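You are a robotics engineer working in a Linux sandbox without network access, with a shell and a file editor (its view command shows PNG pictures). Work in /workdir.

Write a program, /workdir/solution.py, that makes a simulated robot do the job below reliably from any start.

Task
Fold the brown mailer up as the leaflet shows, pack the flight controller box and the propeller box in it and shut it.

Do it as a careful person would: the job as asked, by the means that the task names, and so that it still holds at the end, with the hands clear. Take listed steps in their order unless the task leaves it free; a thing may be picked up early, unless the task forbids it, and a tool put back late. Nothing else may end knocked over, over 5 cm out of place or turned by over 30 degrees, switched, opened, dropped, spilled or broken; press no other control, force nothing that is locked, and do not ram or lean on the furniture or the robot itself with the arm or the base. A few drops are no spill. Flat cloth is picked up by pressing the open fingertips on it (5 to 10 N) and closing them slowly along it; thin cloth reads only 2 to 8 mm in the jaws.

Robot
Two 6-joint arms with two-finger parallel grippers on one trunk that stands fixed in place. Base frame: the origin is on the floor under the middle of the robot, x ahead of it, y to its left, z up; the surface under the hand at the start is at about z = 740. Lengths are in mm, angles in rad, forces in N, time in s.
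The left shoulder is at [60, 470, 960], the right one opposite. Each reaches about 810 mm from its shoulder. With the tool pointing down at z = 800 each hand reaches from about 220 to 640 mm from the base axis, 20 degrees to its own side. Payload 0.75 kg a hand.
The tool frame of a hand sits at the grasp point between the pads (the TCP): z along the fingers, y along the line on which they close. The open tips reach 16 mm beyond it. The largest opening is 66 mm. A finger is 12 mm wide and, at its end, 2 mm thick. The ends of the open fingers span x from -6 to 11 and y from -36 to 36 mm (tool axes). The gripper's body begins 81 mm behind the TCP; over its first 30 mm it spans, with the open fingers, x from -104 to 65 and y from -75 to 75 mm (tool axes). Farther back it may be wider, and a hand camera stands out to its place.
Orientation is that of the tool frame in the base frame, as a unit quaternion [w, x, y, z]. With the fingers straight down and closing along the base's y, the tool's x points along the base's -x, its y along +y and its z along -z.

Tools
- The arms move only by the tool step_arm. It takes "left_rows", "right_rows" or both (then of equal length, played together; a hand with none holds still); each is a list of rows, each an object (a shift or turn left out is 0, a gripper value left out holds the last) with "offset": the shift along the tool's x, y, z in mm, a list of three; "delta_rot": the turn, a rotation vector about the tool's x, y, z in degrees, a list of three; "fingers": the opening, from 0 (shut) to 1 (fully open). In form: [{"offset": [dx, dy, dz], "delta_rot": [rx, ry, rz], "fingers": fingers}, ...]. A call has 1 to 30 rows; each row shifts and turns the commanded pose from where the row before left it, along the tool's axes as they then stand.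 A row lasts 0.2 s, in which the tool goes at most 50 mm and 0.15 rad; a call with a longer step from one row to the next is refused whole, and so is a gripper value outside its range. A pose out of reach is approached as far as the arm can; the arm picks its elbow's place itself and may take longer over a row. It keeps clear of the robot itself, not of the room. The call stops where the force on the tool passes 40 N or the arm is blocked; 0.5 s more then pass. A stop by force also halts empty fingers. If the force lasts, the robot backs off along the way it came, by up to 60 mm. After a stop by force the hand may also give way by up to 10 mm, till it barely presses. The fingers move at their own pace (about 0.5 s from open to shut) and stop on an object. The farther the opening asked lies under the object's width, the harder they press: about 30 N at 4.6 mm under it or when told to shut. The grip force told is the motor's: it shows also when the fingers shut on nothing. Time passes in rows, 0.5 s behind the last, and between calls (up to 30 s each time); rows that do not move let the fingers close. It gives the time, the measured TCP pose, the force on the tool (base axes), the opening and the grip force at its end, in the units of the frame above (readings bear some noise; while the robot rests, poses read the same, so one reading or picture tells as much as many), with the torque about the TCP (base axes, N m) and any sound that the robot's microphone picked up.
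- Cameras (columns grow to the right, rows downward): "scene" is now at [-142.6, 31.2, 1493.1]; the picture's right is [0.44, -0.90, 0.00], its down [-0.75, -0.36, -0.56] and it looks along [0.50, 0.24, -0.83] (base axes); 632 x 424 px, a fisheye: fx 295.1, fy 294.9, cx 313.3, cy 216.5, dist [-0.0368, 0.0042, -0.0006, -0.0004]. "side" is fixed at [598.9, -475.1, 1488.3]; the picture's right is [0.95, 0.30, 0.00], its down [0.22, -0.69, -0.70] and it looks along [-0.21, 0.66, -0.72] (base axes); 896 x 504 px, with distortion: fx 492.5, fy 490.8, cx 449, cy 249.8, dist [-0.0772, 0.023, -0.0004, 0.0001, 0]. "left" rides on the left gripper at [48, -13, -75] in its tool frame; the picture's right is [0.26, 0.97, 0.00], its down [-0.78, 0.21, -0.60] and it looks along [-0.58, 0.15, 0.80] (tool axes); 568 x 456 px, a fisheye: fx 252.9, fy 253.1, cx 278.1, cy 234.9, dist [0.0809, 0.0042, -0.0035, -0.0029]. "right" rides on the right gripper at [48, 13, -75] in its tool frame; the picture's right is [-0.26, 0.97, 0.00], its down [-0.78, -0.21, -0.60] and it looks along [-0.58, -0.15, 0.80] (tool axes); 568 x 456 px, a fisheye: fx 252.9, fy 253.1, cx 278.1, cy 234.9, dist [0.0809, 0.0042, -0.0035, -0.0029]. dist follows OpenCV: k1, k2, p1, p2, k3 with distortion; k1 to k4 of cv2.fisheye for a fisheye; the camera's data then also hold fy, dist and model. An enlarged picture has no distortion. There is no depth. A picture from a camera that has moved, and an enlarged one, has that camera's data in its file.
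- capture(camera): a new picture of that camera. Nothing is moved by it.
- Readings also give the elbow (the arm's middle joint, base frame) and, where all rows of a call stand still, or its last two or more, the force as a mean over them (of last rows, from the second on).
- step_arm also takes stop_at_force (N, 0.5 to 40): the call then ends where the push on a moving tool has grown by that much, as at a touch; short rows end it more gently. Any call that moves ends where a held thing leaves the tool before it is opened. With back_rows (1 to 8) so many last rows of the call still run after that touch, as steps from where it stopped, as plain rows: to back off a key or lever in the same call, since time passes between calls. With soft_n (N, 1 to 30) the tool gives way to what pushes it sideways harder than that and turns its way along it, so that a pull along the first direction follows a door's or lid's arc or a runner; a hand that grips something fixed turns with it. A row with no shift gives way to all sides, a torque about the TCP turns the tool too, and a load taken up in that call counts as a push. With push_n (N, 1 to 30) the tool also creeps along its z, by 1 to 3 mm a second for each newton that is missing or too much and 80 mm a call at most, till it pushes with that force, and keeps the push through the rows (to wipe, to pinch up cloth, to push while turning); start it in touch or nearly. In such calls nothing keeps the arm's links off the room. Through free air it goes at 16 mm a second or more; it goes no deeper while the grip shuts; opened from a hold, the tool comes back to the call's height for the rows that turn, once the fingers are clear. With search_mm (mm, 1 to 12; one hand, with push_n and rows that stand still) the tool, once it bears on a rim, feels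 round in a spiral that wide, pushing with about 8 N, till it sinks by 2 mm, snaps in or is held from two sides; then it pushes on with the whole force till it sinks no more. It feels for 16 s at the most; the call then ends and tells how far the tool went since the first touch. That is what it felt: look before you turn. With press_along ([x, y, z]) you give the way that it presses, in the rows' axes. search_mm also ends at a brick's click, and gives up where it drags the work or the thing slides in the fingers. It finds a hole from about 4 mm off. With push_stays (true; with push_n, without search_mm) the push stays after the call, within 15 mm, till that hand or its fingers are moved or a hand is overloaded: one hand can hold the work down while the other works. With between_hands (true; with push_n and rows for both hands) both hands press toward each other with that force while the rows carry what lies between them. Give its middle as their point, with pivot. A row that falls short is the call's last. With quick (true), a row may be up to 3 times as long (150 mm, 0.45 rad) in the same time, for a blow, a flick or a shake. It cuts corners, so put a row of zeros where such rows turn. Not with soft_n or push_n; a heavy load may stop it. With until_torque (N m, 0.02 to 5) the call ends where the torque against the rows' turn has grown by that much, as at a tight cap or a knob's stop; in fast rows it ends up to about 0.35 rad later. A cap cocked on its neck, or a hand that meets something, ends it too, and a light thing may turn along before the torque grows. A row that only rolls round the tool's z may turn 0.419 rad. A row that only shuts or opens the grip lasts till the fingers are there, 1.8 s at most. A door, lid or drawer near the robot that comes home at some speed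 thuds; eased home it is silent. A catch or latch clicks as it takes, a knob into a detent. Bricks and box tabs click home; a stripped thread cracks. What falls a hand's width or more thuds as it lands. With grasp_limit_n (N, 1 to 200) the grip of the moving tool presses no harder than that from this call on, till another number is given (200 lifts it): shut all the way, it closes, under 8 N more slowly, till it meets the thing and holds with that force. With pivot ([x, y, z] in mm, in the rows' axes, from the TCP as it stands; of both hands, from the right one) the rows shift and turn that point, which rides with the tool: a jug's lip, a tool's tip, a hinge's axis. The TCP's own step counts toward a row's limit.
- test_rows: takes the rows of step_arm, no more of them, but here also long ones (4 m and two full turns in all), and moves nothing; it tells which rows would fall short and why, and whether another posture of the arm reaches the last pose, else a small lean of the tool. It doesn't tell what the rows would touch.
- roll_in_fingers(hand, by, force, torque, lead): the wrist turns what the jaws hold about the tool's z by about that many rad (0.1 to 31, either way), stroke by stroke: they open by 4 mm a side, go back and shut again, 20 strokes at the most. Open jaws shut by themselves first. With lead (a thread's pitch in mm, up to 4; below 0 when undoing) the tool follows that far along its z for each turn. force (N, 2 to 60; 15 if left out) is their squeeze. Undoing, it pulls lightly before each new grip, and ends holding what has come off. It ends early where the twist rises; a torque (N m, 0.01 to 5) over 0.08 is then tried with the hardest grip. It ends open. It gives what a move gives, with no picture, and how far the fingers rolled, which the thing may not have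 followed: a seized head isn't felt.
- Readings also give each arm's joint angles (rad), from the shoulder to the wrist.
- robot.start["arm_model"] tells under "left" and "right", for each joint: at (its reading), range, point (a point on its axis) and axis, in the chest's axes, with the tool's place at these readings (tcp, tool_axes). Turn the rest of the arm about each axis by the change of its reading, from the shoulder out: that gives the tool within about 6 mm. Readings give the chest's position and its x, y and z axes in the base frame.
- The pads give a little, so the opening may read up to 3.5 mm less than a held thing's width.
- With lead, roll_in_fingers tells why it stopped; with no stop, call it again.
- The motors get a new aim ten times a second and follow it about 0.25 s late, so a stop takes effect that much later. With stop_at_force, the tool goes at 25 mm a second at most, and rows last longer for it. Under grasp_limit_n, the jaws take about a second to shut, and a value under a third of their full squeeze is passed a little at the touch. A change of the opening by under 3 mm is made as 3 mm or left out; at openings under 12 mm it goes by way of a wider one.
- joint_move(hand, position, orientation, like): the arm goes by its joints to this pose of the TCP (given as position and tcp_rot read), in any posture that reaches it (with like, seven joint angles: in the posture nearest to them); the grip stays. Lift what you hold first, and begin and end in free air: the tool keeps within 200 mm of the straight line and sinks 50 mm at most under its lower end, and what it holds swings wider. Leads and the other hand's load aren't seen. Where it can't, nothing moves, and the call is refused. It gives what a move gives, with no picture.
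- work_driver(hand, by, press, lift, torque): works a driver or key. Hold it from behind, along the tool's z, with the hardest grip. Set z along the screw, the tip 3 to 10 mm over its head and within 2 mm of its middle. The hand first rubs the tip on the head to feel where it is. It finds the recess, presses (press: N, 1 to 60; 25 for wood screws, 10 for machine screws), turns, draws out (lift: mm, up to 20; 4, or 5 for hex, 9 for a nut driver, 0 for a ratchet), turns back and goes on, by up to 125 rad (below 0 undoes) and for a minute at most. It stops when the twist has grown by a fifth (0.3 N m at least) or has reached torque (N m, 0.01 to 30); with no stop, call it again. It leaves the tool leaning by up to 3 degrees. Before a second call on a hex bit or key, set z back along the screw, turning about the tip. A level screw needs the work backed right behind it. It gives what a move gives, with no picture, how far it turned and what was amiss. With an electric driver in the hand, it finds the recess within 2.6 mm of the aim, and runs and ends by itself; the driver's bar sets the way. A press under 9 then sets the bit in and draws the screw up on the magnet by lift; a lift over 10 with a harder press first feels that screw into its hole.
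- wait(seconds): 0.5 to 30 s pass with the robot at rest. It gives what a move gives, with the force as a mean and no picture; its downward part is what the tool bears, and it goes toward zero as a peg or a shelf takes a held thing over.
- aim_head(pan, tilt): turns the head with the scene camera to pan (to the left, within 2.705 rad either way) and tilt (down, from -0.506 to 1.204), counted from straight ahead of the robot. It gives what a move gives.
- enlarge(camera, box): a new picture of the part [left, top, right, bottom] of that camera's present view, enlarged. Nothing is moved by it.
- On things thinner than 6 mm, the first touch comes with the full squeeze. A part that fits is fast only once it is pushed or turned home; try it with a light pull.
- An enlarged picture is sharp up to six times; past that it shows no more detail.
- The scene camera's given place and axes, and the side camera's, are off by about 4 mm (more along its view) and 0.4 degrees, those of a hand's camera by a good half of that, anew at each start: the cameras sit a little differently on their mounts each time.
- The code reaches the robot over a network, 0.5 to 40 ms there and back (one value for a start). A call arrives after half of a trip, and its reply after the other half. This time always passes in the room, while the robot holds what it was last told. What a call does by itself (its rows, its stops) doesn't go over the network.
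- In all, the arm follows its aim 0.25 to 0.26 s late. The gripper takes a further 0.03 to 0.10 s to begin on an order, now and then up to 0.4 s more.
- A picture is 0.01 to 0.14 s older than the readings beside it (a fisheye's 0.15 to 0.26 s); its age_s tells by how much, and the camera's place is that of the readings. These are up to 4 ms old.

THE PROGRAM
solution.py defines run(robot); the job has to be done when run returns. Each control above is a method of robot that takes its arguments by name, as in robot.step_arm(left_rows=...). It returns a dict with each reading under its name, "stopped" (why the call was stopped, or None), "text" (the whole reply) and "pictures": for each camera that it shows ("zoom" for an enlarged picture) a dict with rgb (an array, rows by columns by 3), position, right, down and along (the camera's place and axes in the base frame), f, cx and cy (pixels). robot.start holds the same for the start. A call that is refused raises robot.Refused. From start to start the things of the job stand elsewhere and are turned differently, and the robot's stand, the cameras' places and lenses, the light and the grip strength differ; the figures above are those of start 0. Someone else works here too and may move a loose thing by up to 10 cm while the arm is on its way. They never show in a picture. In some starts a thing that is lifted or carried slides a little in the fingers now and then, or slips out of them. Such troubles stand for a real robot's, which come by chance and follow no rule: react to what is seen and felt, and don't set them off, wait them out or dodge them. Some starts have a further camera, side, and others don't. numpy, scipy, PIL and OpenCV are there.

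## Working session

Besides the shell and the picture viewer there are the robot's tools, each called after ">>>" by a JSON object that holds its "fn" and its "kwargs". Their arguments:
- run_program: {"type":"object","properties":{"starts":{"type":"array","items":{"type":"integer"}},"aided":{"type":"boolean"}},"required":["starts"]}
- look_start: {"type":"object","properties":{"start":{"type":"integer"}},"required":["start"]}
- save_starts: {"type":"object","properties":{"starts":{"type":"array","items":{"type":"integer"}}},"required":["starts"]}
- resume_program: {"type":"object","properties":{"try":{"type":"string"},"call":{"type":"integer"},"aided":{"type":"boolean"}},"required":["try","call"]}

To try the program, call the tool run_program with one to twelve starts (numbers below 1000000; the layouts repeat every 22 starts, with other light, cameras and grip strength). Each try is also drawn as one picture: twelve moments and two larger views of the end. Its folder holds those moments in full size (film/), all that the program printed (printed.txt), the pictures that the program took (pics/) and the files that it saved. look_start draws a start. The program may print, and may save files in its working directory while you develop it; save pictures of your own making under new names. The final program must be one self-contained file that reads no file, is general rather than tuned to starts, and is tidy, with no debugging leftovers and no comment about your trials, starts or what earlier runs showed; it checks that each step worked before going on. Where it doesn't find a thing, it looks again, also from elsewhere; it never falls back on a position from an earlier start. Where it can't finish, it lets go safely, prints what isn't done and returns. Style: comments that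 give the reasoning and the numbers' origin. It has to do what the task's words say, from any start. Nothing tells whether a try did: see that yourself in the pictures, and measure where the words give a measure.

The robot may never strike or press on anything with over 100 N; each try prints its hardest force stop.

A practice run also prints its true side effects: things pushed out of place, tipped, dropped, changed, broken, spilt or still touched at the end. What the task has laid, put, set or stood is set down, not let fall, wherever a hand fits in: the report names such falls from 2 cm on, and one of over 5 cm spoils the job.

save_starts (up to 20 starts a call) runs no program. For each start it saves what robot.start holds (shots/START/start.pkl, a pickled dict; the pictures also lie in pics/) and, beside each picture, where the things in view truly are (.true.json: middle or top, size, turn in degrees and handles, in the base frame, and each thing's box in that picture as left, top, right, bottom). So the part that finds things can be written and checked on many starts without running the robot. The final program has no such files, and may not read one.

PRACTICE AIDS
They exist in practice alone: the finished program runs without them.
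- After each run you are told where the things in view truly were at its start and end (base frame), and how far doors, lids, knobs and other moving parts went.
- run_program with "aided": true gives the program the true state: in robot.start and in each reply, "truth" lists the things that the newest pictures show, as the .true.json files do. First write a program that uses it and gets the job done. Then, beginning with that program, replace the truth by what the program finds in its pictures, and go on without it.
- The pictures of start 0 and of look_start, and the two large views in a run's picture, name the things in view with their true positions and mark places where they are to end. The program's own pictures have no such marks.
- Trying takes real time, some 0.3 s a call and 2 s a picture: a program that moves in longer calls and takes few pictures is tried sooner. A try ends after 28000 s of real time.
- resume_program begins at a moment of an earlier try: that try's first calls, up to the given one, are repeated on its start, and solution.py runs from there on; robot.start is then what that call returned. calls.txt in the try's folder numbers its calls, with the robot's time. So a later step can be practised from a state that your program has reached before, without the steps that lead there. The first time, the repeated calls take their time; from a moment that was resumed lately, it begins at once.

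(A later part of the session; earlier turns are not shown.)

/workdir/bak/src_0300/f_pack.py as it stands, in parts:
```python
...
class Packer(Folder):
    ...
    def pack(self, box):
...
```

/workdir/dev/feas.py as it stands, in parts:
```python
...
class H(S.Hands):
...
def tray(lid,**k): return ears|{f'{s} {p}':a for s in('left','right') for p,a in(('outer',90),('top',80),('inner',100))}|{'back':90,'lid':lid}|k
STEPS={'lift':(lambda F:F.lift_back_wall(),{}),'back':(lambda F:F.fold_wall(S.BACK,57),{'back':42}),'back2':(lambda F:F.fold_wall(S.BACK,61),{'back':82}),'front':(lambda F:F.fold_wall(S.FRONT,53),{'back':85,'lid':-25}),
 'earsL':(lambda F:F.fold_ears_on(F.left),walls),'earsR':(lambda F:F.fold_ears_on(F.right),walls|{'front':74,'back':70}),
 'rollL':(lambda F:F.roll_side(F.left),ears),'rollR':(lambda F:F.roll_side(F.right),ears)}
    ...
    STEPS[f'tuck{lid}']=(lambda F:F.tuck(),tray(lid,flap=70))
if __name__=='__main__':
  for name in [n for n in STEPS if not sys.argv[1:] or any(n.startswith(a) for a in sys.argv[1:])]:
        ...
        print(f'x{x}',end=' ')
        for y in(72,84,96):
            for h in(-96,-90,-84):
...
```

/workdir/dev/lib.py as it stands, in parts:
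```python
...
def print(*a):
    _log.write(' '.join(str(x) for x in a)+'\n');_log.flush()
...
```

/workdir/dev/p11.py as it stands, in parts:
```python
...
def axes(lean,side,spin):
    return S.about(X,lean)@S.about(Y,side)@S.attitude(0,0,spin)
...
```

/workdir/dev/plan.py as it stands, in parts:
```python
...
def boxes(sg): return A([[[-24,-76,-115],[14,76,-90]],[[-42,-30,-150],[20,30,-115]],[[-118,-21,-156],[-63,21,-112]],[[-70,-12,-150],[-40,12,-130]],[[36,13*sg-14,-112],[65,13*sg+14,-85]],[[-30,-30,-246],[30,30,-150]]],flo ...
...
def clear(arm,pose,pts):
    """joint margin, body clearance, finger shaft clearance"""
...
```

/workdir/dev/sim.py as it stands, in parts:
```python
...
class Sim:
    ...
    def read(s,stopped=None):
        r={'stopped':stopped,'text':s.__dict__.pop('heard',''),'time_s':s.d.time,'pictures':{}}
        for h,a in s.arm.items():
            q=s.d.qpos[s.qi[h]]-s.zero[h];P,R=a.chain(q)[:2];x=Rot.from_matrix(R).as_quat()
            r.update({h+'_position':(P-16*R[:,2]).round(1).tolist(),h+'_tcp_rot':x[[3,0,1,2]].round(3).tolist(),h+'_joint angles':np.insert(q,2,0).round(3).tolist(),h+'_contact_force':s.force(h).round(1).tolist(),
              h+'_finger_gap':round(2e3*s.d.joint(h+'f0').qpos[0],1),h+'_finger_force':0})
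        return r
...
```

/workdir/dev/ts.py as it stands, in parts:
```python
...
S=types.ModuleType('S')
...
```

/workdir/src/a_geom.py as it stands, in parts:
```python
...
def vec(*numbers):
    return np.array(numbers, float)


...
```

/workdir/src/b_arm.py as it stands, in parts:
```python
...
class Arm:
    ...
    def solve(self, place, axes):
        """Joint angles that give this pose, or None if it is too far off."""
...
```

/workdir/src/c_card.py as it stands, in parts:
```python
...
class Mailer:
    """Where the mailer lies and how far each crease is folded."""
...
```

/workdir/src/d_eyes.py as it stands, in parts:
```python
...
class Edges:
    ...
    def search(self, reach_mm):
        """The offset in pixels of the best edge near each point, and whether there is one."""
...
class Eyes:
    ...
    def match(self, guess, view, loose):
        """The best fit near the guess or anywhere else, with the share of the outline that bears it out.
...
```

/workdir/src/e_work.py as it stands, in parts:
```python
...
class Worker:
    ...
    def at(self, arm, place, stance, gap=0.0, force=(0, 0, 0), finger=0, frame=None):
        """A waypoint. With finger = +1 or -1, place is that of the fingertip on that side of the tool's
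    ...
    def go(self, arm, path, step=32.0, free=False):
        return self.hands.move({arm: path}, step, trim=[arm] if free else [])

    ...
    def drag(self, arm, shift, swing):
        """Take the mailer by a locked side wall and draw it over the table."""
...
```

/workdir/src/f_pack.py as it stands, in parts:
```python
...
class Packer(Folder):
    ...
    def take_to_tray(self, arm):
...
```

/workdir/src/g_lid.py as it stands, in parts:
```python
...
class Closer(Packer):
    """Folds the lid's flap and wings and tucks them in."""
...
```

```bash
cd /workdir; sed -n '/== stage roll_sides/,$p' runs/050_start5/log.txt | cut -c1-220 | head -70; echo ------; sed -n '/== stage roll_sides/,$p' runs/050_start9/log.txt | cut -c1-220 | head -70
```

```text
== stage roll_sides call 372 t773 real 1165
-- flight controller box True 0
box flig 0.88 [ 567. -125.  740.] -1
look 0.69 [374.7  95.7] -91.28 front=89 back=90 lid=-25 LFE=90 LBE=90 LO=90 LT=81 LI=99 LW=5 RFE=90 RBE=90 RO=90 RT=81 RI=99 
      true M[376.0, 96.0] -91.0 LFE=90 LO=90 LT=81 LW=3
align [ -2.7 -11.7   0. ] 1.28
box flig 0.95 [ 568. -126.  740.] -1
pick [-0.5  1.   4.7] 14 -1.0
carry 50.7 17.2
carry 50.7 17.5
carry 50.7 17.7
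in hand 0.94 [ 0.1 -4.   0. ]
SNAG the right hand cannot reach [380.  68. 828.]
[snag] M[376.0, 96.0, 741.0] y-91.0 t0 front=90 back=91 lid=-28  | r [28 2 85] e[-0 0 0] F[ 7 -3 0] g51
carry 50.7 18.2
carry 50.7 17.8
carry 50.7 17.4
carry 50.7 18.0
down [-0.4 -1.8  4.5] 50.7
-- flight controller box True 1
box flig 0.85 [ 564. -126.  740.] -1
look 0.7 [374.7  95.7] -91.29 front=89 back=90 lid=-25 LFE=90 LBE=90 LO=90 LT=81 LI=99 LW=5 RFE=90 RBE=90 RO=90 RT=81 RI=99 
      true M[376.0, 96.0] -91.0 LFE=90 LO=90 LT=81 LW=3
align [ -2.7 -11.7   0. ] 1.29
box flig 0.94 [ 564. -127.  740.] 1
pick [0.9 0.8 6.1] 14 1.0
carry 50.7 17.2
carry 50.7 17.9
carry 50.7 17.0
in hand 0.84 [ 0.1 -3.   0. ]
SNAG the right hand cannot reach [379.  68. 828.]
[snag] M[376.0, 96.0, 741.0] y-91.0 t0 front=90 back=91 lid=-28  | r [29 -0 88] e[-0 0 0] F[ 8 -3 0] g51
carry 50.7 17.4
carry 50.7 17.5
carry 50.7 17.3
carry 50.7 17.6
down [-0.8 -1.1  6.4] 50.7
-- flight controller box True 2
box flig 0.85 [ 564. -125.  740.] -1
look 0.68 [374.7  95.7] -91.28 front=89 back=90 lid=-25 LFE=90 LBE=90 LO=90 LT=81 LI=99 LW=5 RFE=90 RBE=90 RO=90 RT=81 RI=99 
      true M[376.0, 96.0] -91.0 LFE=90 LO=90 LT=81 LW=3
align [ -2.7 -11.7   0. ] 1.28
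box flig 0.94 [ 564. -126.  740.] -1
pick [ 0.4 -2.7  3.4] 14 -1.0
carry 50.7 17.6
carry 50.7 17.9
carry 50.7 18.2
in hand 0.97 [-0.9 -3.   0. ]
SNAG the right hand cannot reach [379.  68. 828.]
[snag] M[376.0, 96.0, 741.0] y-91.0 t0 front=90 back=91 lid=-28  | r [28 0 85] e[-0 0 -0] F[ 6 -3 0] g51
carry 50.7 17.6
carry 50.7 17.5
carry 50.7 17.7
carry 50.7 17.2
down [-0.9 -1.   6.8] 50.7
-- flight controller box True 3
box flig 0.86 [ 564. -125.  740.] -1
look 0.74 [374.4  95.5] -91.27 front=89 back=90 lid=-25 LFE=90 LBE=90 LO=90 LT=81 LI=99 LW=5 RFE=90 RBE=90 RO=90 RT=81 RI=99 
      true M[376.0, 96.0] -91.0 LFE=90 LO=90 LT=81 LW=3
align [ -2.4 -11.5   0. ] 1.27
box flig 0.94 [ 564. -126.  740.] 1
pick [0.3 0.7 6.4] 14 1.0
carry 50.7 18.4
carry 50.7 18.3
carry 50.7 18.0
in hand 0.85 [ 0.1 -3.   0. ]
SNAG the right hand cannot reach [379.  67. 828.]
[snag] M[376.0, 96.0, 741.0] y-91.0 t0 front=90 back=91 lid=-28  | r [27 -1 85] e[-0 1 -0] F[ 3 -2 0] g51
carry 50.7 18.2
carry 50.7 18.3
------
== stage roll_sides call 364 t777 real 1136
-- flight controller box True 0
box flig 0.93 [ 567. -124.  740.] -1
look 0.63 [372.1  94.5] -89.92 front=89 back=90 lid=-27 LFE=90 LBE=90 LO=90 LT=81 LI=99 LW=4 RFE=90 RBE=90 RO=90 RT=81 RI=99 
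      true M[371.0, 93.0] -89.0 LFE=90 LO=90 LT=81
align [ -0.1 -10.5   0. ] -0.08
box flig 0.99 [ 567. -125.  740.] 0
pick [ 0.9 -0.2  6.2] 14 0.0
carry 50.4 17.8
  STOP call 376 stopped in row 8 (right hand): the held thing left the tool; the commanded pose is now the measured one
SNAG stopped in row 8 (right hand): the held thing left the tool; the commanded pose is now the measured one
[snag] M[371.0, 93.0, 741.0] y-89.0 t0 RI=97  | r [235 77 39] e[0 0 0] F[ 2 -1 0] g0
-- flight controller box True 1
box flig 0.93 [ 482. -141.  740.] 356
look 0.65 [372.4  94.6] -89.9 front=89 back=90 lid=-27 LFE=90 LBE=90 LO=90 LT=81 LI=99 LW=4 RFE=90 RBE=90 RO=90 RT=81 RI=99 
      true M[371.0, 93.0] -89.0 LFE=90 LO=90 LT=81
align [ -0.4 -10.6   0. ] -0.1
box flig 0.96 [ 482. -142.  740.] 357
pick [-1.3 -0.9  3.9] 14 357.0
carry 50.6 17.5
carry 50.6 16.9
carry 50.6 17.9
down [-1.  -2.   3.5] 50.6
-- flight controller box True 2
box flig 0.94 [ 566. -126.  740.] -1
look 0.64 [372.4  94.6] -89.92 front=89 back=90 lid=-27 LFE=90 LBE=90 LO=90 LT=81 LI=99 LW=4 RFE=90 RBE=90 RO=90 RT=81 RI=99 
      true M[371.0, 93.0] -89.0 LFE=90 LO=90 LT=81
align [ -0.4 -10.6   0. ] -0.08
box flig 0.97 [ 567. -126.  740.] -1
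pick [0.2 0.5 6.1] 14 -1.0
carry 50.4 17.9
carry 50.4 17.9
carry 50.4 18.0
in hand 0.9 [-0. -2.  0.]
carry 50.4 18.2
carry 50.4 17.9
SNAG the right hand cannot reach [376.  67. 749.]
[snag] M[371.0, 93.0, 741.0] y-89.0 t0 front=89 back=90 lid=-29 RI=97  | r [28 5 28] e[0 0 0] F[-2 0 0] g50
carry 50.4 18.0
carry 50.4 18.4
carry 50.4 18.1
carry 50.4 18.5
down [-1.4  1.6  5.1] 50.4
-- flight controller box True 3
box flig 0.93 [ 564. -122.  740.] -1
look 0.65 [372.5  94.6] -89.93 front=89 back=90 lid=-27 LFE=90 LBE=90 LO=90 LT=81 LI=99 LW=4 RFE=90 RBE=90 RO=90 RT=81 RI=99 
      true M[371.0, 93.0] -89.0 LFE=90 LO=90 LT=81
align [ -0.5 -10.6   0. ] -0.07
box flig 0.94 [ 565. -123.  740.] 1
pick [-0.2  0.6  7.2] 14 1.0
carry 50.4 17.1
carry 50.4 17.1
carry 50.4 17.2
in hand 0.82 [-1. -2.  0.]
carry 50.4 17.6
carry 50.4 17.2
SNAG the right hand cannot reach [376.  67. 749.]
[snag] M[371.0, 93.0, 741.0] y-89.0 t0 front=89 back=90 lid=-29 RI=97  | r [28 5 25] e[0 0 0] F[-3 1 0] g50
carry 50.4 18.0
carry 50.4 18.0
carry 50.4 17.5
carry 50.4 17.6
down [ 0.2 -1.   7.5] 50.4
-- flight controller box True 4
box flig 0.93 [ 566. -125.  740.] 1
look 0.64 [372.4  94.6] -89.9 front=89 back=90 lid=-27 LFE=90 LBE=90 LO=90 LT=81 LI=99 LW=4 RFE=90 RBE=90 RO=90 RT=81 RI=99 
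      true M[371.0, 93.0] -89.0 LFE=90 LO=90 LT=81
align [ -0.4 -10.6   0. ] -0.1
box flig 0.94 [ 566. -126.  740.] -1
pick [0.5 0.6 4.9] 14 -1.0
```

```bash
cd /workdir; sed -n '/== stage raise_walls/,$p' runs/050_start12/log.txt | cut -c1-260 | head -90; sed -n 255,330p src/d_eyes.py
```

```text
== stage raise_walls call 201 t414 real 636
-- folding the right ears in
align [-5.9 -0.6  0. ] 4.23
lag [-12.7  -1.1   0. ] [ 3.9 -1.1  0. ]
lag [0.1 0.  0. ] [0. 0. 0.]
look 0.64 [375.9  88.2] -90.78 front=88 back=87 lid=-28 LFE=-16 LW=3 RFE=-20 
      true M[370.0, 91.0] -90.0 
align [-3.9 -4.2  0. ] 0.78
hold [140.9  -3.1   3.2]
look 0.65 [374.6  90.7] -90.68 front=71 back=80 lid=-28 LFE=-15 LW=4 RFE=93 RBE=93 
      true M[368.0, 93.0] -90.0 LFE=-15 LBE=-33
-- folding the left ears in
align [-2.6 -6.7  0. ] 0.68
hold [142.3  -1.8   2. ]
[stand] M[370.0, 91.0, 742.0] y-91.0 t0 back=92 lid=-20 LBE=94 LW=15 RFE=94 RBE=92  | l [ 77 82 108] e[1 3 1] F[-1 7 -3] g0 | r [145 -2  2] e[ 3 -0 0] F[-2 2 19] g0
look 0.75 [376.2  85.9] -91.87 front=88 back=93 lid=-27 LFE=95 LBE=96 LW=4 RFE=93 RBE=90 
      true M[369.0, 89.0] -91.0 LW=3 RFE=94 RBE=92
== stage fold_ears call 252 t547 real 831
-- locking the left side wall
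align [-4.2 -1.9  0. ] 1.87
hold [ 43.5 -10.8   2.2]
edge 0.52 [-0.8 -1.3 -0.3]
look 0.68 [376.7  85.7] -92.03 front=88 back=92 lid=-25 LFE=97 LBE=94 LI=16 LW=6 RFE=93 RBE=90 
      true M[370.0, 89.0] -91.0 front=89 back=92 lid=-26 LFE=95 LBE=94 LT=11 LI=4 RFE=94 RBE=92
[126] M[370.0, 89.0, 741.0] y-91.0 t0 front=89 back=92 lid=-26 LFE=95 LT=24 LI=12 LW=3 RFE=94 RBE=92  | l [ 41 -4 125] e[-2 -5 -2] F[ 2 -3 0] g66 | r [ 44 -11  2] e[ 1 0 -0] F[-3 2 18] g0
[190] M[370.0, 89.0, 741.0] y-91.0 t0 front=89 back=92 LFE=95 LBE=94 LO=87 LT=78 LI=18 LW=3 RFE=94 RBE=92  | l [84 -1 63] e[ 0 -2 1] F[-1 1 5] g36 | r [ 44 -11  2] e[ 1 0 -0] F[-3 1 16] g0
[232] M[370.0, 89.0, 741.0] y-91.0 t0 front=89 back=91 LFE=95 LBE=94 LT=99 LI=45 LW=3 RFE=94 RBE=92  | l [76 3 27] e[1 2 1] F[ 1 -2 3] g42 | r [ 44 -11  2] e[ 1 0 -0] F[-1 1 18] g0
  STOP call 274 stopped in row 7 (left hand): the held thing left the tool; the commanded pose is now the measured one
[265] M[369.0, 89.0, 741.0] y-91.0 t0 front=89 back=91 LT=69 LI=109 LW=3 RFE=94 RBE=92  | l [90 3 32] e[1 2 2] F[-5 2 -4] g15 | r [ 44 -12  2] e[ 1 -1 -0] F[-4 1 10] g0
  SOUND call 279 ['heard: click, click']
[down] M[366.0, 91.0, 741.0] y-92.0 t0 front=88 back=91 LW=3 RFE=94  | l [91 0 17] e[1 0 1] F[-1 2 10] g10 | r [ 44 -15  2] e[ 1 -3 -0] F[-3 1 13] g0
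look 0.72 [371.2  87.9] -92.68 front=87 back=92 lid=-28 LFE=90 LBE=90 LO=90 LT=81 LI=99 LW=4 RFE=92 RBE=91 
      true M[366.0, 91.0] -92.0 LFE=90 LBE=90 LO=90 LT=81 LI=98 LW=3
== stage roll_left call 284 t613 real 938
-- locking the right side wall
align [ 0.8 -3.9  0. ] 2.68
hold [ 43.8 -11.6   3. ]
edge -0.29 [-4.2 -4.7  0.4]
look 0.7 [372.1  92.9] -92.46 front=89 back=90 lid=-23 LFE=90 LBE=90 LO=90 LT=81 LI=99 LW=6 RFE=92 RBE=89 RI=20 
      true M[366.0, 96.0] -91.0 front=88 back=91 LFE=90 LBE=90 LO=90 LT=81 LI=98 RFE=94 RI=20
[126] M[366.0, 96.0, 741.0] y-91.0 t0 front=88 back=91 lid=-27 RT=8 RI=35  | l [ 40 -12  3] e[1 0 0] F[-1 -1 21] g0 | r [ 43 -1 124] e[ 0 -1 -3] F[ 6 -4 -0] g66
[190] M[366.0, 96.0, 741.0] y-91.0 t0 front=88 back=91 RFE=94 RT=25 RI=86  | l [ 40 -11  3] e[1 1 0] F[-2 -0 19] g0 | r [86 0 59] e[ 2 -1 -3] F[ 5 -3 4] g36
[232] M[366.0, 96.0, 741.0] y-91.0 t0 front=88 back=91 RO=88 RT=20 RI=124  | l [ 40 -11  3] e[1 1 0] F[-0 -0 21] g0 | r [78 6 26] e[ 3 5 -0] F[ 5 -2 3] g42
  STOP call 307 stopped in row 7 (right hand): the held thing left the tool; the commanded pose is now the measured one
[265] M[366.0, 95.0, 741.0] y-92.0 t0 front=88 back=91 RT=44 RI=126  | l [ 39 -12  3] e[0 1 0] F[-1 2 14] g0 | r [88 4 36] e[-1 4 6] F[-11  2 -3] g15
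[down] M[366.0, 95.0, 741.0] y-92.0 t0 front=88 back=91 RT=60 RI=119  | l [ 39 -12  3] e[0 1 0] F[-1 1 15] g0 | r [91 3 19] e[1 3 3] F[-3 3 11] g9
[down] M[367.0, 96.0, 741.0] y-90.0 t0 front=89 back=91 RT=60 RI=120  | l [ 40 -11  3] e[ 1 1 -0] F[-1 2 14] g0 | r [90 1 17] e[-0 1 1] F[-4 3 11] g9
[down] M[369.0, 98.0, 741.0] y-89.0 t0 front=89 back=91 RT=60 RI=119  | l [ 41 -11  3] e[ 2 1 -0] F[-0 2 14] g0 | r [88 2 22] e[-2 2 6] F[-7 5 18] g9
SNAG the tabs did not click
[snag] M[367.0, 98.0, 741.0] y-89.0 t0 LW=3 RO=52 RT=34 RI=71  | l [234  2 125] e[0 0 0] F[-2 5 -2] g0 | r [233  2 125] e[ 1 -0 -0] F[-3 2 -2] g16
look 0.72 [373.2  95.5] -90.36 front=89 back=90 lid=-24 LFE=90 LBE=90 LO=90 LT=81 LI=99 LW=6 RFE=90 RBE=89 RO=50 RT=40 RI=65 
      true M[367.0, 98.0] -89.0 LT=81 LW=3 RT=34 RI=71
-- locking the right side wall
align [ -1.2 -11.5   0. ] 0.36
hold [ 43.  -12.3   3.1]
[190] M[366.0, 102.0, 741.0] y-89.0 t0 front=89 back=91 RT=33 RI=71  | l [ 43 -12  3] e[ 0 0 -0] F[-1 2 19] g0 | r [75 -2 70] e[-9 -2 8] F[ 5 -6 15] g35
[232] M[366.0, 102.0, 741.0] y-89.0 t0 front=89 back=91 RO=88 RT=44 RI=107  | l [ 43 -12  3] e[ 0 -0 -0] F[-1 1 20] g0 | r [78 6 20] e[ 3 5 -6] F[ 5 -2 1] g42
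[265] M[366.0, 102.0, 742.0] y-89.0 t0 front=89 back=91 RT=52 RI=124  | l [ 43 -13  3] e[ 0 -0 0] F[-2 3 20] g0 | r [89 3 22] e[-0 3 -8] F[-13  3 -8] g16
[down] M[363.0, 99.0, 741.0] y-90.0 t0 front=89 back=91 RT=61 RI=119  | l [ 41 -14  3] e[-2 -2 -0] F[-2 0 18] g0 | r [90 -1 9] e[-0 -1 -7] F[-7 3 10] g10
[down] M[363.0, 100.0, 741.0] y-90.0 t0 front=89 back=91 RT=60 RI=119  | l [ 41 -15  3] e[-2 -2 0] F[-2 1 18] g0 | r [89 -2 6] e[ -1 -2 -10] F[-8 4 13] g10
[down] M[363.0, 100.0, 741.0] y-90.0 t0 front=89 back=91 RT=61 RI=119  | l [ 41 -15  3] e[-2 -2 -0] F[-2 -1 20] g0 | r [89 -1 11] e[-1 -1 -5] F[-8 5 17] g10
SNAG the tabs did not click
[snag] M[363.0, 100.0, 741.0] y-90.0 t0 LW=3 RO=52 RT=34 RI=71  | l [234 -2 122] e[0 0 0] F[-2 4 -1] g0 | r [237  3 119] e[ 1 -1 -0] F[-4 2 -1] g18
look 0.74 [368.5  96.9] -91.06 front=89 back=90 lid=-24 LFE=90 LBE=90 LO=90 LT=81 LI=99 LW=6 RFE=90 RBE=89 RO=51 RT=43 RI=62 
      true M[363.0, 100.0] -90.0 LT=81 LW=3 RT=34 RI=71
-- locking the right side wall
align [  3.5 -12.9   0. ] 1.06
hold [ 44.2 -11.1   3.2]
[190] M[362.0, 105.0, 741.0] y-90.0 t0 front=89 back=91 RO=86 RT=34 RI=71  | l [ 44 -11  3] e[ 0 -0 0] F[-4 2 17] g0 | r [77 -7 70] e[-6 -7 8] F[ 6 -6 13] g36
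[232] M[362.0, 105.0, 741.0] y-90.0 t0 front=89 back=91 RO=88 RT=46 RI=108  | l [ 44 -11  3] e[ 0 -0 0] F[-3 2 17] g0 | r [81 4 23] e[ 5 3 -3] F[ 5 -2 2] g42
[265] M[361.0, 104.0, 742.0] y-91.0 t0 front=89 back=91 RT=54 RI=124  | l [ 44 -12  3] e[-1 -1 0] F[-3 0 17] g0 | r [89 1 23] e[-0 0 -7] F[-16  4 -7] g16
[down] M[358.0, 100.0, 741.0] y-91.0 t0 front=89 back=91 RT=61 RI=119  | l [ 39 -15  3] e[-5 -4 -0] F[-6 1 16] g0 | r [90 -5 11] e[ 0 -5 -5] F[-5 2 11] g10
[down] M[358.0, 101.0, 741.0] y-91.0 t0 front=89 back=91 RT=61 RI=119  | l [ 40 -15  3] e[-5 -4 -0] F[-5 0 17] g0 | r [89 -5 10] e[-1 -5 -6] F[-8 3 12] g10
[down] M[358.0, 101.0, 741.0] y-91.0 t0 front=89 back=91 RT=61 RI=119  | l [ 40 -15  3] e[-4 -4 0] F[-4 0 17] g0 | r [89 -4 13] e[-1 -4 -3] F[-10  4 17] g10
SNAG the tabs did not click
[snag] M[357.0, 104.0, 741.0] y-91.0 t0 LW=3 RO=51 RT=34 RI=71  | l [234 -2 119] e[0 0 0] F[-1 2 -1] g0 | r [238  1 118] e[ 1 -0 0] F[-4 2 -1] g19
look 0.68 [362.1 101.3] -92.1 front=89 back=90 lid=-24 LFE=90 LBE=90 LO=90 LT=81 LI=99 LW=6 RFE=92 RBE=89 RO=50 RT=42 RI=62 
      true M[357.0, 104.0] -91.0 LT=81 LW=3 RT=34 RI=71
-- locking the right side wall
align [  9.9 -17.3   0. ] 2.1
look 0.69 [366.3  85.4] -94.62 front=89 back=90 lid=-24 LFE=90 LBE=90 LO=90 LT=81 LI=99 LW=6 RFE=92 RBE=89 RO=50 RT=41 RI=60 
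      true M[361.0, 88.0] -94.0 LT=81 LW=3 RT=34 RI=71
align [ 5.7 -1.4  0. ] 4.62
hold [ 43.1 -12.    3. ]
[190] M[361.0, 92.0, 741.0] y-94.0 t0 front=89 back=91 RT=34 RI=71  | l [ 43 -12  3] e[0 0 0] F[-1 -0 20] g0 | r [75 -3 70] e[-9 -4 8] F[ 4 -5 14] g35
[232] M[361.0, 92.0, 741.0] y-94.0 t0 front=89 back=91 RO=88 RT=44 RI=104  | l [ 43 -12  3] e[0 0 0] F[-0 0 22] g0 | r [76 6 23] e[ 1 5 -3] F[ 5 -2 3] g42
[265] M[361.0, 92.0, 741.0] y-94.0 t0 front=89 back=91 RT=52 RI=124  | l [ 43 -12  3] e[-0 0 0] F[-0 -1 22] g0 | r [88 4 26] e[-1 3 -4] F[-14  4 -5] g16
[down] M[359.0, 90.0, 741.0] y-94.0 t0 front=89 back=91 RT=61 RI=119  | l [ 41 -12  3] e[-2 -0 0] F[-3 -1 21] g0 | r [89 -0 12] e[-1 -0 -4] F[-8 3 10] g10
[down] M[360.0, 91.0, 741.0] y-94.0 t0 front=90 back=91 RT=61 RI=119  | l [ 42 -12  3] e[-1 -0 0] F[-0 -0 22] g0 | r [88 -2 11] e[-2 -2 -5] F[-7 3 11] g10
[down] M[361.0, 91.0, 741.0] y-93.0 t0 front=90 back=91 RT=61 RI=119  | l [ 42 -12  3] e[-1 0 0] F[-1 -0 21] g0 | r [88 -0 15] e[-2 -0 -1] F[-10  5 18] g9
        hands.wait(1)
        self.wide = View(self.robot.capture(camera="scene")["pictures"]["scene"])

    def head_view(self, place, half):
        """An enlarged picture that reaches `half` mm to each side of a place."""
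        self.wide.locate(self.setup)
        middle = self.wide.project(place)
        reach = half * self.wide.picture["f"] / np.linalg.norm(place - self.wide.place)
        size = self.wide.light.shape[::-1]
        box = np.r_[np.clip(middle - reach, 0, size), np.clip(middle + reach, 0, size)]
        view = View(self.robot.enlarge(camera="scene", box=[int(k) for k in box])["pictures"]["zoom"])
        view.locate(self.setup)
        return view

    def hand_view(self, arm):
        view = View(self.robot.capture(camera=arm.name)["pictures"][arm.name], arm, self.hands.reading)
        view.locate(self.setup)
        return view

    def find_blank(self):
        """Look for the flat blank all over the work area. Returns whether its outline was seen."""
        view = self.head_view(vec(400, 150, TABLE), 370)
        # The light may have any cast, so the table's and the card's colour are taken from the work area.
        warmth, seen = (image[95:190, 60:250] for image in warmth_map(view))
        self.shades = np.percentile(warmth[seen], [25, 93])
        guess = spot(Mailer(370, 150, 0), view, self.shades, range(-180, 180, 3))
        self.mailer, _, _, share = fit(guess, [view], self.setup, self.weight,
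                                       np.r_[20, 20, 5, np.full(len(CREASES), 0.01)], (12, 8, 5, 3, 2))
        self.mailer.angles = dict.fromkeys(CREASES, 0.0)
        return share > 0.35

    def calibrate(self, views):
        """Learn the setup from views of the flat blank. Returns whether they agreed with each other."""
        mailer, setup, weight, share = fit(self.mailer, views, self.setup, self.weight,
                                           np.r_[8, 8, 2, np.full(len(CREASES), 0.01)],
                                           (25, 16, 10, 6, 4, 2.5, 2))
        trace("calibrate", share, mailer.origin, mailer.heading, setup[:6] * 1e3, setup[12:18] * 1e3)
        if share > 0.55:
            self.mailer, self.setup, self.weight = Mailer(*mailer.origin[:2], mailer.heading), setup, weight
            self.hands.left.zero, self.hands.right.zero = setup[:6], setup[12:18]
        return share > 0.55

    def look(self, expected=None, view=None, within=180):
        """See where the mailer lies now, for it may have slid or been moved, and how far the creases
        that have just been worked on are from the angles expected of them: `within` so many degrees."""
        expected = expected or {}
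        known = self.mailer
        guess = Mailer(*known.origin[:2], known.heading, known.angles | expected)
        middle, half = (vec(0, 70, 0), 320) if guess.angles["back"] < 20 else (vec(0, 20, 60), 250)
        view = view or self.head_view(known.origin + known.axes @ middle, half)
        angles = np.arange(-45.5, 125, 4)
        mailer, share = self.match(guess, view, {c: angles[abs(angles - expected[c]) < within] for c in expected})
        trace("look", share, mailer.origin[:2], mailer.heading, ' '.join(f'{ab(c)}={a:.0f}' for c, a in mailer.angles.items() if abs(a) > 2.5), D.told())
        if share < 0.35:
            raise Snag("the mailer is not seen")
        self.mailer = mailer

    def match(self, guess, view, loose):
        """The best fit near the guess or anywhere else, with the share of the outline that bears it out.
        loose maps creases to the angles that they may have."""
        slack = [15 if c in loose else 4 if guess.angles[c] and c not in self.fixed else 1e-6 for c in CREASES]
        placed = spot(guess, view, self.shades, guess.heading + np.arange(-45, 46, 3))
        results = []
        for mailer in (guess, placed):
            rough = fit(mailer, [view], self.setup, None, np.r_[20, 20, 5, np.full(len(CREASES), 1e-6)], (12, 8, 5))[0]
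            mailer = Mailer(*rough.origin[:2], rough.heading, guess.angles)
            for crease, angles in loose.items():
                mailer.angles[crease] = scan(mailer, view, crease, angles)
            mailer, _, _, share = fit(mailer, [view], self.setup, None, np.r_[20, 20, 5, slack], (5, 3, 2))
            mailer.angles = {c: a if guess.angles[c] else 0.0 for c, a in mailer.angles.items()}
            results.append((mailer, share))
        return max(results, key=lambda result: result[1])

    def fix(self, angles):
        self.mailer.angles |= angles
        self.fixed |= set(angles)
```

```bash
cd /workdir; cat > dev/rollstat.py <<'E'
import sys,re,glob
for d in sorted(glob.glob(f'/workdir/runs/{sys.argv[1]}_*')):
    side=None;out=''
    for l in open(d+'/log.txt'):
        m=re.match(r'-- locking the (l|r)',l)
        if m: side=m[1].upper();out+=f'\n{d[-7:]:8}{side} '
        elif l.startswith('-- '): side=None
        if not side: continue
        m=re.match(r'\[(126|190|232|265|down)\]',l)
        if m:
            g=lambda k,dflt:(re.search(rf' {side}{k}=(-?\d+)',l) or [0,dflt])[1]
            tip=re.search(rf'\| {side.lower()} \[([^\]]*)\]',l)[1].split()
            out+=f"{m[1]}:{g('T','.')}/{g('I','.')}"+(f"@{','.join(tip)}" if m[1] in('232','265','down') else '')+'  '
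        if 'click' in l and 'SOUND' in l: out+='C'*l.count('click')+' '
    print(out,end='')
print()
E
python3 dev/rollstat.py 050
```

```text
_start0 L 126:27/9  190:./12  
_start0 L 190:86/19  232:99/43@78,5,26  265:72/.@90,5,31  CC down:./.@93,2,18  
_start0 R 126:10/25  190:./31  232:98/49@77,5,24  265:70/107@91,3,34  CC down:./.@90,1,18  
_start1 L 126:22/15  190:85/20  232:98/47@79,4,25  CC 265:./.@94,6,33  down:./.@92,2,20  
_start1 R 126:15/21  190:./26  232:99/45@78,6,25  265:69/109@92,9,37  CC down:./.@91,5,22  
start12 L 126:24/12  190:78/18  232:99/45@76,3,27  265:69/109@90,3,32  CC down:./.@91,0,17  
start12 R 126:8/35  190:25/86  232:20/124@78,6,26  265:44/126@88,4,36  down:60/119@91,3,19  down:60/120@90,1,17  down:60/119@88,2,22  
start12 R 190:33/71  232:44/107@78,6,20  265:52/124@89,3,22  down:61/119@90,-1,9  down:60/119@89,-2,6  down:61/119@89,-1,11  
start12 R 190:34/71  232:46/108@81,4,23  265:54/124@89,1,23  down:61/119@90,-5,11  down:61/119@89,-5,10  down:61/119@89,-4,13  
start12 R 190:34/71  232:44/104@76,6,23  265:52/124@88,4,26  down:61/119@89,-0,12  down:61/119@88,-2,11  down:61/119@88,-0,15  
start13 L 126:14/26  190:64/37  232:98/48@79,7,28  265:71/103@90,4,31  CC down:./.@90,0,19  
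start13 R 126:25/10  190:91/14  232:99/45@78,7,24  265:70/106@92,5,32  CC down:./.@92,3,22  
start14 L 126:16/22  190:74/26  232:99/46@79,5,26  265:75/96@88,3,28  CC down:./.@92,-2,12  
start14 R 126:21/12  190:87/15  232:99/43@77,6,27  265:73/.@89,2,30  CC down:./.@91,-0,18  
start16 L 126:23/12  190:92/15  232:98/48@80,8,25  265:71/103@91,3,30  CC down:./.@93,-0,17  
start16 R 126:15/23  190:./25  232:99/46@78,7,25  265:72/102@89,5,36  CC down:./.@91,3,20  
start19 L 126:22/13  190:78/15  232:99/45@78,4,25  265:75/96@88,4,28  CC down:./.@91,-1,13  
start19 R 126:21/13  190:88/14  232:99/44@78,6,27  265:71/103@90,4,30  CC down:./.@92,1,16  
start20 L 126:13/26  190:72/35  232:98/48@79,3,26  265:73/.@88,2,28  CC down:./.@91,-0,15  
start20 R 126:14/24  190:./27  232:99/47@78,6,25  265:./101@92,5,29  CC down:./.@91,1,21  
_start3 L 126:13/26  190:68/37  232:98/47@78,5,27  265:74/97@88,3,28  CC down:./.@91,0,14  
_start3 R 126:13/21  190:75/28  232:99/43@78,6,25  265:75/97@88,3,26  CC down:./.@91,0,12  
_start5 L 126:23/11  190:93/13  232:98/50@80,4,24  265:73/.@89,2,27  CC down:./.@92,-0,12  
_start5 R 126:23/14  190:94/14  232:99/44@77,7,23  265:72/101@90,5,33  CC down:./.@92,3,18  
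_start7 L 126:12/26  190:70/36  232:98/48@79,4,26  265:70/106@88,2,30  CC down:./.@90,1,20  
_start7 R 126:25/10  190:88/14  232:99/43@76,7,27  265:78/101@92,7,34  CC down:./.@92,3,21  
_start9 L 126:24/10  190:90/12  232:99/47@78,6,26  265:69/109@92,3,30  CC down:./.@91,-0,17  
_start9 R 126:17/20  190:79/27  232:99/42@77,6,26  265:84/83@88,5,31  CC down:./.@92,1,11  
```

```bash
cd /workdir/dev; cat ts.py; cat > t15.py <<'E'
from feas import *
np.set_printoptions(precision=2,suppress=True,linewidth=200)
h=H();E=types.SimpleNamespace(mailer=S.Mailer(374.7,95.7,-91.3));F=S.Closer(h,E)
for arm in (h.right,h.left):
  for st in ((-90,14,90),(-90,14,-90),(-90,20,90),(-70,14,90),(-60,16,90),(-90,0,90),(-90,25,90)):
    for pl in ((28,5,9),(28,5,88),(28,-8,88)):
        p=F.at(arm,pl,st);q=arm.solve(p.place,p.axes);w=p.place-S.HAND*p.axes[:,2]
        print(arm.name,st,pl,q,round(np.linalg.norm(w-arm.shoulder)),w.round())
E
python3 t15.py; grep -h calibrate ../runs/050_start{5,9}/log.txt
```

```text
"""helpers for stand-in runs"""
import types,time,sys,glob;sys.path.insert(0,'/workdir/dev')
import numpy as np;np.set_printoptions(precision=1,suppress=True)
S=types.ModuleType('S')
for fn in sorted(glob.glob('/workdir/src/[a-y]_*.py')): exec(compile(open(fn).read(),fn,'exec'),S.__dict__)
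from sim import Sim
S.ab=lambda n:''.join(w[0] for w in n.split()).upper() if ' ' in n else n
class Eyes:
    def __init__(s,r): s.r=r;s.look()
    def look(s,*a,**k): s.mailer=s.r.mailer();return s.mailer
    hand_view=head_view=lambda *a:None
    look_at_blank=look
    def fix(s,a): pass
def setup(views=((-60,35),),quiet=False,**kw):
    r=Sim(S,**kw);H=S.Hands(r);F=[c for c in S.__dict__.values() if isinstance(c,type) and issubclass(c,S.Worker)][-1](H,Eyes(r))
    def check(tag):
        r.report(tag)
        for v in views: r.view=v;r.snap(tag)
    S.check=check;S.trace=(lambda *a:None) if quiet else (lambda *a:print('   ',*a))
    return r,H,F
def attempt(r,*steps,cols=4):
    t=time.time()
    try:
        for s in steps: s()
    except Exception as e:
        import traceback;traceback.print_exc(limit=-3);S.check('ERR')
    r.save(cols=cols);print('real',round(time.time()-t,1),'calls',r.ncall)
right (-90, 14, 90) (28, 5, 9) [ 1.11  1.25  0.45 -0.23  1.34 -1.97] 601 [327.  69. 959.]
right (-90, 14, 90) (28, 5, 88) None 606 [ 327.   69. 1038.]
right (-90, 14, 90) (28, -8, 88) [ 1.13  1.12  0.46 -0.22  1.47 -1.98] 601 [ 314.   69. 1038.]
right (-90, 14, -90) (28, 5, 9) [ 1.11  1.25  0.45 -0.23  1.34  1.17] 601 [327.  69. 959.]
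right (-90, 14, -90) (28, 5, 88) None 606 [ 327.   69. 1038.]
right (-90, 14, -90) (28, -8, 88) [ 1.13  1.12  0.46 -0.22  1.47  1.16] 601 [ 314.   69. 1038.]
right (-90, 20, 90) (28, 5, 9) [ 1.14  1.18  0.62 -0.34  1.22 -1.88] 592 [305.  69. 952.]
right (-90, 20, 90) (28, 5, 88) [ 1.14  1.08  0.55 -0.33  1.38 -1.93] 597 [ 305.   69. 1031.]
right (-90, 20, 90) (28, -8, 88) [ 1.16  1.04  0.63 -0.33  1.35 -1.9 ] 592 [ 292.   70. 1031.]
right (-70, 14, 90) (28, 5, 9) [ 1.09  1.12  0.71 -0.19  1.14 -1.96] 586 [330.  51. 959.]
right (-70, 14, 90) (28, 5, 88) [ 1.09  1.03  0.63 -0.17  1.31 -1.99] 592 [ 330.   51. 1038.]
right (-70, 14, 90) (28, -8, 88) [ 1.11  0.99  0.71 -0.18  1.27 -1.97] 586 [ 317.   51. 1038.]
right (-60, 16, 90) (28, 5, 9) [ 1.09  1.06  0.84 -0.18  1.01 -1.95] 575 [327.  39. 957.]
right (-60, 16, 90) (28, 5, 88) [ 1.09  0.95  0.79 -0.17  1.17 -1.98] 580 [ 327.   39. 1036.]
right (-60, 16, 90) (28, -8, 88) [ 1.11  0.92  0.85 -0.17  1.15 -1.96] 574 [ 314.   39. 1036.]
right (-90, 0, 90) (28, 5, 9) None 625 [379.  68. 965.]
right (-90, 0, 90) (28, 5, 88) None 631 [ 379.   68. 1044.]
right (-90, 0, 90) (28, -8, 88) None 625 [ 366.   68. 1044.]
right (-90, 25, 90) (28, 5, 9) [ 1.17  1.14  0.71 -0.44  1.15 -1.79] 586 [288.  70. 945.]
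right (-90, 25, 90) (28, 5, 88) [ 1.17  1.03  0.67 -0.42  1.3  -1.86] 589 [ 288.   70. 1024.]
right (-90, 25, 90) (28, -8, 88) [ 1.19  1.    0.73 -0.43  1.28 -1.83] 585 [ 275.   70. 1024.]
left (-90, 14, 90) (28, 5, 9) [ 0.91  0.62  1.73 -0.31  0.66 -2.02] 437 [328. 125. 959.]
left (-90, 14, 90) (28, 5, 88) [ 0.91  0.46  1.69 -0.25  0.85 -2.1 ] 444 [ 328.  125. 1038.]
left (-90, 14, 90) (28, -8, 88) [ 0.93  0.44  1.73 -0.26  0.84 -2.07] 436 [ 315.  125. 1038.]
left (-90, 14, -90) (28, 5, 9) [ 0.91  0.62  1.73 -0.31  0.66  1.12] 437 [328. 125. 959.]
left (-90, 14, -90) (28, 5, 88) [ 0.91  0.46  1.69 -0.25  0.85  1.04] 444 [ 328.  125. 1038.]
left (-90, 14, -90) (28, -8, 88) [ 0.93  0.44  1.73 -0.26  0.84  1.07] 436 [ 315.  125. 1038.]
left (-90, 20, 90) (28, 5, 9) [ 0.95  0.61  1.79 -0.51  0.59 -1.81] 424 [306. 125. 952.]
left (-90, 20, 90) (28, 5, 88) [ 0.95  0.43  1.76 -0.4   0.77 -1.95] 430 [ 306.  125. 1031.]
left (-90, 20, 90) (28, -8, 88) [ 0.98  0.41  1.8  -0.41  0.77 -1.91] 422 [ 293.  126. 1031.]
left (-70, 14, 90) (28, 5, 9) [ 0.88  0.59  1.78 -0.22  0.56 -2.11] 425 [332. 143. 959.]
left (-70, 14, 90) (28, 5, 88) [ 0.88  0.43  1.75 -0.17  0.76 -2.17] 432 [ 332.  143. 1038.]
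left (-70, 14, 90) (28, -8, 88) [ 0.9   0.4   1.79 -0.18  0.75 -2.14] 424 [ 319.  143. 1038.]
left (-60, 16, 90) (28, 5, 9) [ 0.86  0.58  1.83 -0.19  0.48 -2.14] 415 [329. 155. 957.]
left (-60, 16, 90) (28, 5, 88) [ 0.86  0.4   1.8  -0.14  0.68 -2.2 ] 422 [ 329.  155. 1036.]
left (-60, 16, 90) (28, -8, 88) [ 0.89  0.38  1.84 -0.15  0.67 -2.17] 413 [ 316.  155. 1036.]
left (-90, 0, 90) (28, 5, 9) [ 0.82  0.69  1.55 -0.    0.9  -2.34] 472 [380. 124. 965.]
left (-90, 0, 90) (28, 5, 88) [ 0.82  0.55  1.51 -0.    1.08 -2.34] 479 [ 380.  124. 1044.]
left (-90, 0, 90) (28, -8, 88) [ 0.84  0.52  1.56 -0.    1.06 -2.32] 470 [ 367.  124. 1044.]
left (-90, 25, 90) (28, 5, 9) [ 0.98  0.6   1.84 -0.71  0.56 -1.6 ] 414 [289. 126. 945.]
left (-90, 25, 90) (28, 5, 88) [ 0.98  0.42  1.81 -0.55  0.72 -1.8 ] 418 [ 289.  126. 1024.]
left (-90, 25, 90) (28, -8, 88) [ 1.01  0.4   1.85 -0.56  0.72 -1.76] 411 [ 276.  126. 1024.]
calibrate 0.81 [361.3 214.6 740. ] -66.88 [ -6.3  -7.8  12.1  15.6 -13.8  14.2] [ 10.1   0.6   2.9 -26.1 -13.7   0. ]
calibrate 0.81 [387.5 179.6 740. ] -46.36 [ 19.1   1.6  -0.1 -54.6 -23.3  31.7] [-19.8   4.5  -5.7  43.8  12.6  -3. ]
```

```bash
cd /workdir/dev; python3 - <<'E'
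s=open('feas.py').read()
s=s.replace("if __name__=='__main__':","""def pack(F,arm):
    b=F.boxes[arm];b.place=S.vec(*b.parking[:2],740);b.match=lambda v,m,*a:(0,m,0);F.holds=lambda a:True;F.glance=lambda *a:False
    F.go(arm,[F.at(arm,(240,100,S.LOW),(-90,14,90))]);F.hands.rec.clear();F.take_to_tray(arm)
STEPS['packR']=(lambda F:pack(F,F.right),tray(-25));STEPS['packL']=(lambda F:pack(F,F.left),tray(-25))
STEPS['drag']=(lambda F:F.drag(F.left,S.vec(0,0,0),0),tray(-25))
import os
YS=eval(os.environ.get('YS','72,84,96'))
if __name__=='__main__':""").replace("for y in(72,84,96):","for y in YS:")
open('feas.py','w').write(s)
E
YS=56,66,76,86,96 python3 feas.py pack drag roll lidL-17 lidR-17 lidR-36 tuck-17 tuck-36 2>&1 | cut -c1-170
```

```text
== rollL 83
x358  28/ 49  28/ 49  24/ 44 | 27/ 49  26/ 49  24/ 44 | 24/ 49  23/ 49  22/ 44 | 20/ 49  19/ 49  18/ 44 | 16/ 49  15/ 49  14/ 44 |
x372  28/ 63  27/ 63  25/ 58 | 25/ 63  24/ 63  22/ 58 | 21/ 63  20/ 63  18/ 58 | 17/ 63  16/ 63  14/ 58 | 13/ 63  11/ 63  10/ 58 |
x385  25/ 76  24/ 76  22/ 71 | 22/ 76  20/ 76  19/ 71 | 18/ 76  17/ 76  15/ 71 | 14/ 76  12/ 76  10/ 71 |  9/ 76   7/ 76   5/ 71 |
== rollR 83
x358  31/ 44  39/ 49  46/ 49 | 32/ 44  40/ 49  45/ 49 | 33/ 44  41/ 49  42/ 49 | 34/ 44  39/ 49  40/ 49 | 35/ 44  36/ 49  37/ 49 |
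x372  34/ 58  42/ 63  45/ 63 | 34/ 58  43/ 63  43/ 63 | 35/ 58  40/ 63  41/ 63 | 36/ 58  37/ 63  38/ 63 | 33/ 58  34/ 63  35/ 63 |
x385  36/ 71  43/ 76  44/ 76 | 37/ 71  41/ 76  41/ 76 | 37/ 71  38/ 76  39/ 76 | 34/ 71  35/ 76  36/ 76 | 31/ 71  32/ 76  33/ 76 |
== lidR-36 50
x358  38/-20  28/-23  17/-26 | 37/-20  27/-23  15/-26 | 36/-20  26/-23  14/-26 | 35/-20  25/-23  12/-26 | 32/-20  23/-23  10/-26 |
x372  35/ -6  25/ -9  12/-12 | 34/ -6  24/ -9  11/-12 | 33/ -6  22/ -9   9/-12 | 32/ -6  21/ -9   7/-12 | 29/ -6  20/ -9   5/-12 |
x385  32/  7  21/  4   7/  1 | 31/  7  20/  4   5/  1 | 30/  7  19/  4   3/  1 | 29/  7  17/  4   1/  1 | 26/  7  16/  4  -2/  1 |
     15 Bl fold_lid_parts_on:97 hold_tray:29 come:61#3
     3 r1 fold_lid_parts_on:102 fold_wing:75 come_aloft:18#4
== tuck-36 39
x358  13/-18  23/-19  31/-23 | 14/-18  24/-19  32/-23 | 15/-18  25/-19  33/-23 | 15/-18  25/-19  33/-23 | 13/-18  26/-19  33/-23 |
x372   7/ -4  19/ -5  28/ -9 |  9/ -4  20/ -5  29/ -9 | 10/ -4  21/ -5  30/ -9 | 11/ -4  21/ -5  30/ -9 | 11/ -4  22/ -5  31/ -9 |
x385   1/  9  15/  8  25/  4 |  3/  9  16/  8  26/  4 |  4/  9  17/  8  26/  4 |  5/  9  17/  8  27/  4 |  7/  9  18/  8  27/  4 |
     15 Bl tuck:136#5
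     2 l1 tuck:130 come_aloft:18#3
== lidL-17 75
x358  29/-26  32/-23  34/-20 | 26/-26  28/-23  30/-20 | 22/-26  25/-23  27/-20 | 18/-26  21/-23  23/-20 | 13/-26  16/-23  19/-20 |
x372  27/-12  30/ -9  31/ -6 | 23/-12  26/ -9  28/ -6 | 19/-12  22/ -9  25/ -6 | 15/-12  18/ -9  21/ -6 |  9/-12  13/ -9  16/ -6 |
x385  25/  1  27/  4  29/  7 | 21/  1  24/  4  26/  7 | 17/  1  20/  4  22/  7 | 12/  1  15/  4  18/  7 |  6/  1  10/  4  13/  7 |
     15 Br fold_lid_parts_on:97 hold_tray:29 come:61#3
== lidR-17 50
x358  44/-20  36/-23  25/-26 | 43/-20  35/-23  24/-26 | 41/-20  34/-23  22/-26 | 36/-20  32/-23  21/-26 | 32/-20  31/-23  19/-26 |
x372  42/ -6  32/ -9  21/-12 | 41/ -6  31/ -9  19/-12 | 37/ -6  30/ -9  18/-12 | 33/ -6  29/ -9  16/-12 | 29/ -6  27/ -9  14/-12 |
x385  39/  7  29/  4  16/  1 | 38/  7  28/  4  15/  1 | 34/  7  27/  4  13/  1 | 30/  7  25/  4  11/  1 | 26/  7  24/  4   9/  1 |
     15 Bl fold_lid_parts_on:97 hold_tray:29 come:61#3
== tuck-17 39
x358  16/-18  28/-19  38/-23 | 16/-18  27/-19  36/-23 | 15/-18  25/-19  35/-23 | 13/-18  24/-19  33/-23 | 12/-18  22/-19  32/-23 |
x372   9/ -4  23/ -5  34/ -9 | 11/ -4  24/ -5  35/ -9 | 13/ -4  23/ -5  33/ -9 | 11/ -4  22/ -5  32/ -9 | 10/ -4  20/ -5  30/ -9 |
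x385   1/  9  18/  8  30/  4 |  4/  9  19/  8  31/  4 |  6/  9  21/  8  32/  4 |  8/  9  20/  8  30/  4 |  7/  9  19/  8  29/  4 |
     15 Bl tuck:136#5
     2 l1 tuck:130 come_aloft:18#3
== packR 13
x358  22/-13  23/  6  25/ 19 | 18/-13  19/  6  21/ 19 | 13/-13  15/  6  17/ 19 |  8/-13  10/  6  12/ 19 |  1/-13   4/  6   6/ 19 |
x372  19/  1  21/ 20  22/ 33 | 15/  1  16/ 20  18/ 33 | 10/  1  12/ 20  13/ 33 |  3/  1   6/ 20   8/ 33 |-100/  1  -1/ 20   2/ 33 |
x385  16/ 14  18/ 33  19/ 46 | 11/ 14  13/ 33  15/ 46 |  6/ 14   8/ 33  10/ 46 | -2/ 14   2/ 33   4/ 46 |-100/ 14 -100/ 33 -100/ 46 |
     7 r1 take_to_tray:152 set_down:107#0
     3 r far take_to_tray:143 carry:98#1
     1 r far take_to_tray:143 carry:98#0
== packL 13
x358  35/ 21  34/  6  34/-13 | 34/ 21  32/  6  32/-13 | 32/ 21  31/  6  31/-13 | 31/ 21  30/  6  29/-13 | 30/ 21  28/  6  28/-13 |
x372  37/ 35  35/ 20  35/  1 | 36/ 35  34/ 20  34/  1 | 34/ 35  33/ 20  32/  1 | 33/ 35  31/ 20  31/  1 | 30/ 35  30/ 20  30/  1 |
x385  39/ 48  37/ 33  36/ 14 | 37/ 48  36/ 33  35/ 14 | 34/ 48  34/ 33  34/ 14 | 30/ 48  33/ 33  32/ 14 | 27/ 48  32/ 33  31/ 14 |
== drag 7
x358  39/ 50  44/ 42  49/ 34 | 37/ 50  42/ 42  48/ 34 | 36/ 50  41/ 42  47/ 34 | 34/ 50  39/ 42  45/ 34 | 32/ 50  37/ 42  43/ 34 |
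x372  40/ 64  43/ 56  48/ 48 | 38/ 64  42/ 56  47/ 48 | 36/ 64  41/ 56  46/ 48 | 34/ 64  39/ 56  45/ 48 | 32/ 64  37/ 56  43/ 48 |
x385  40/ 77  44/ 69  48/ 61 | 38/ 77  42/ 69  47/ 61 | 36/ 77  41/ 69  45/ 61 | 34/ 77  39/ 69  44/ 61 | 33/ 77  38/ 69  43/ 61 |
```

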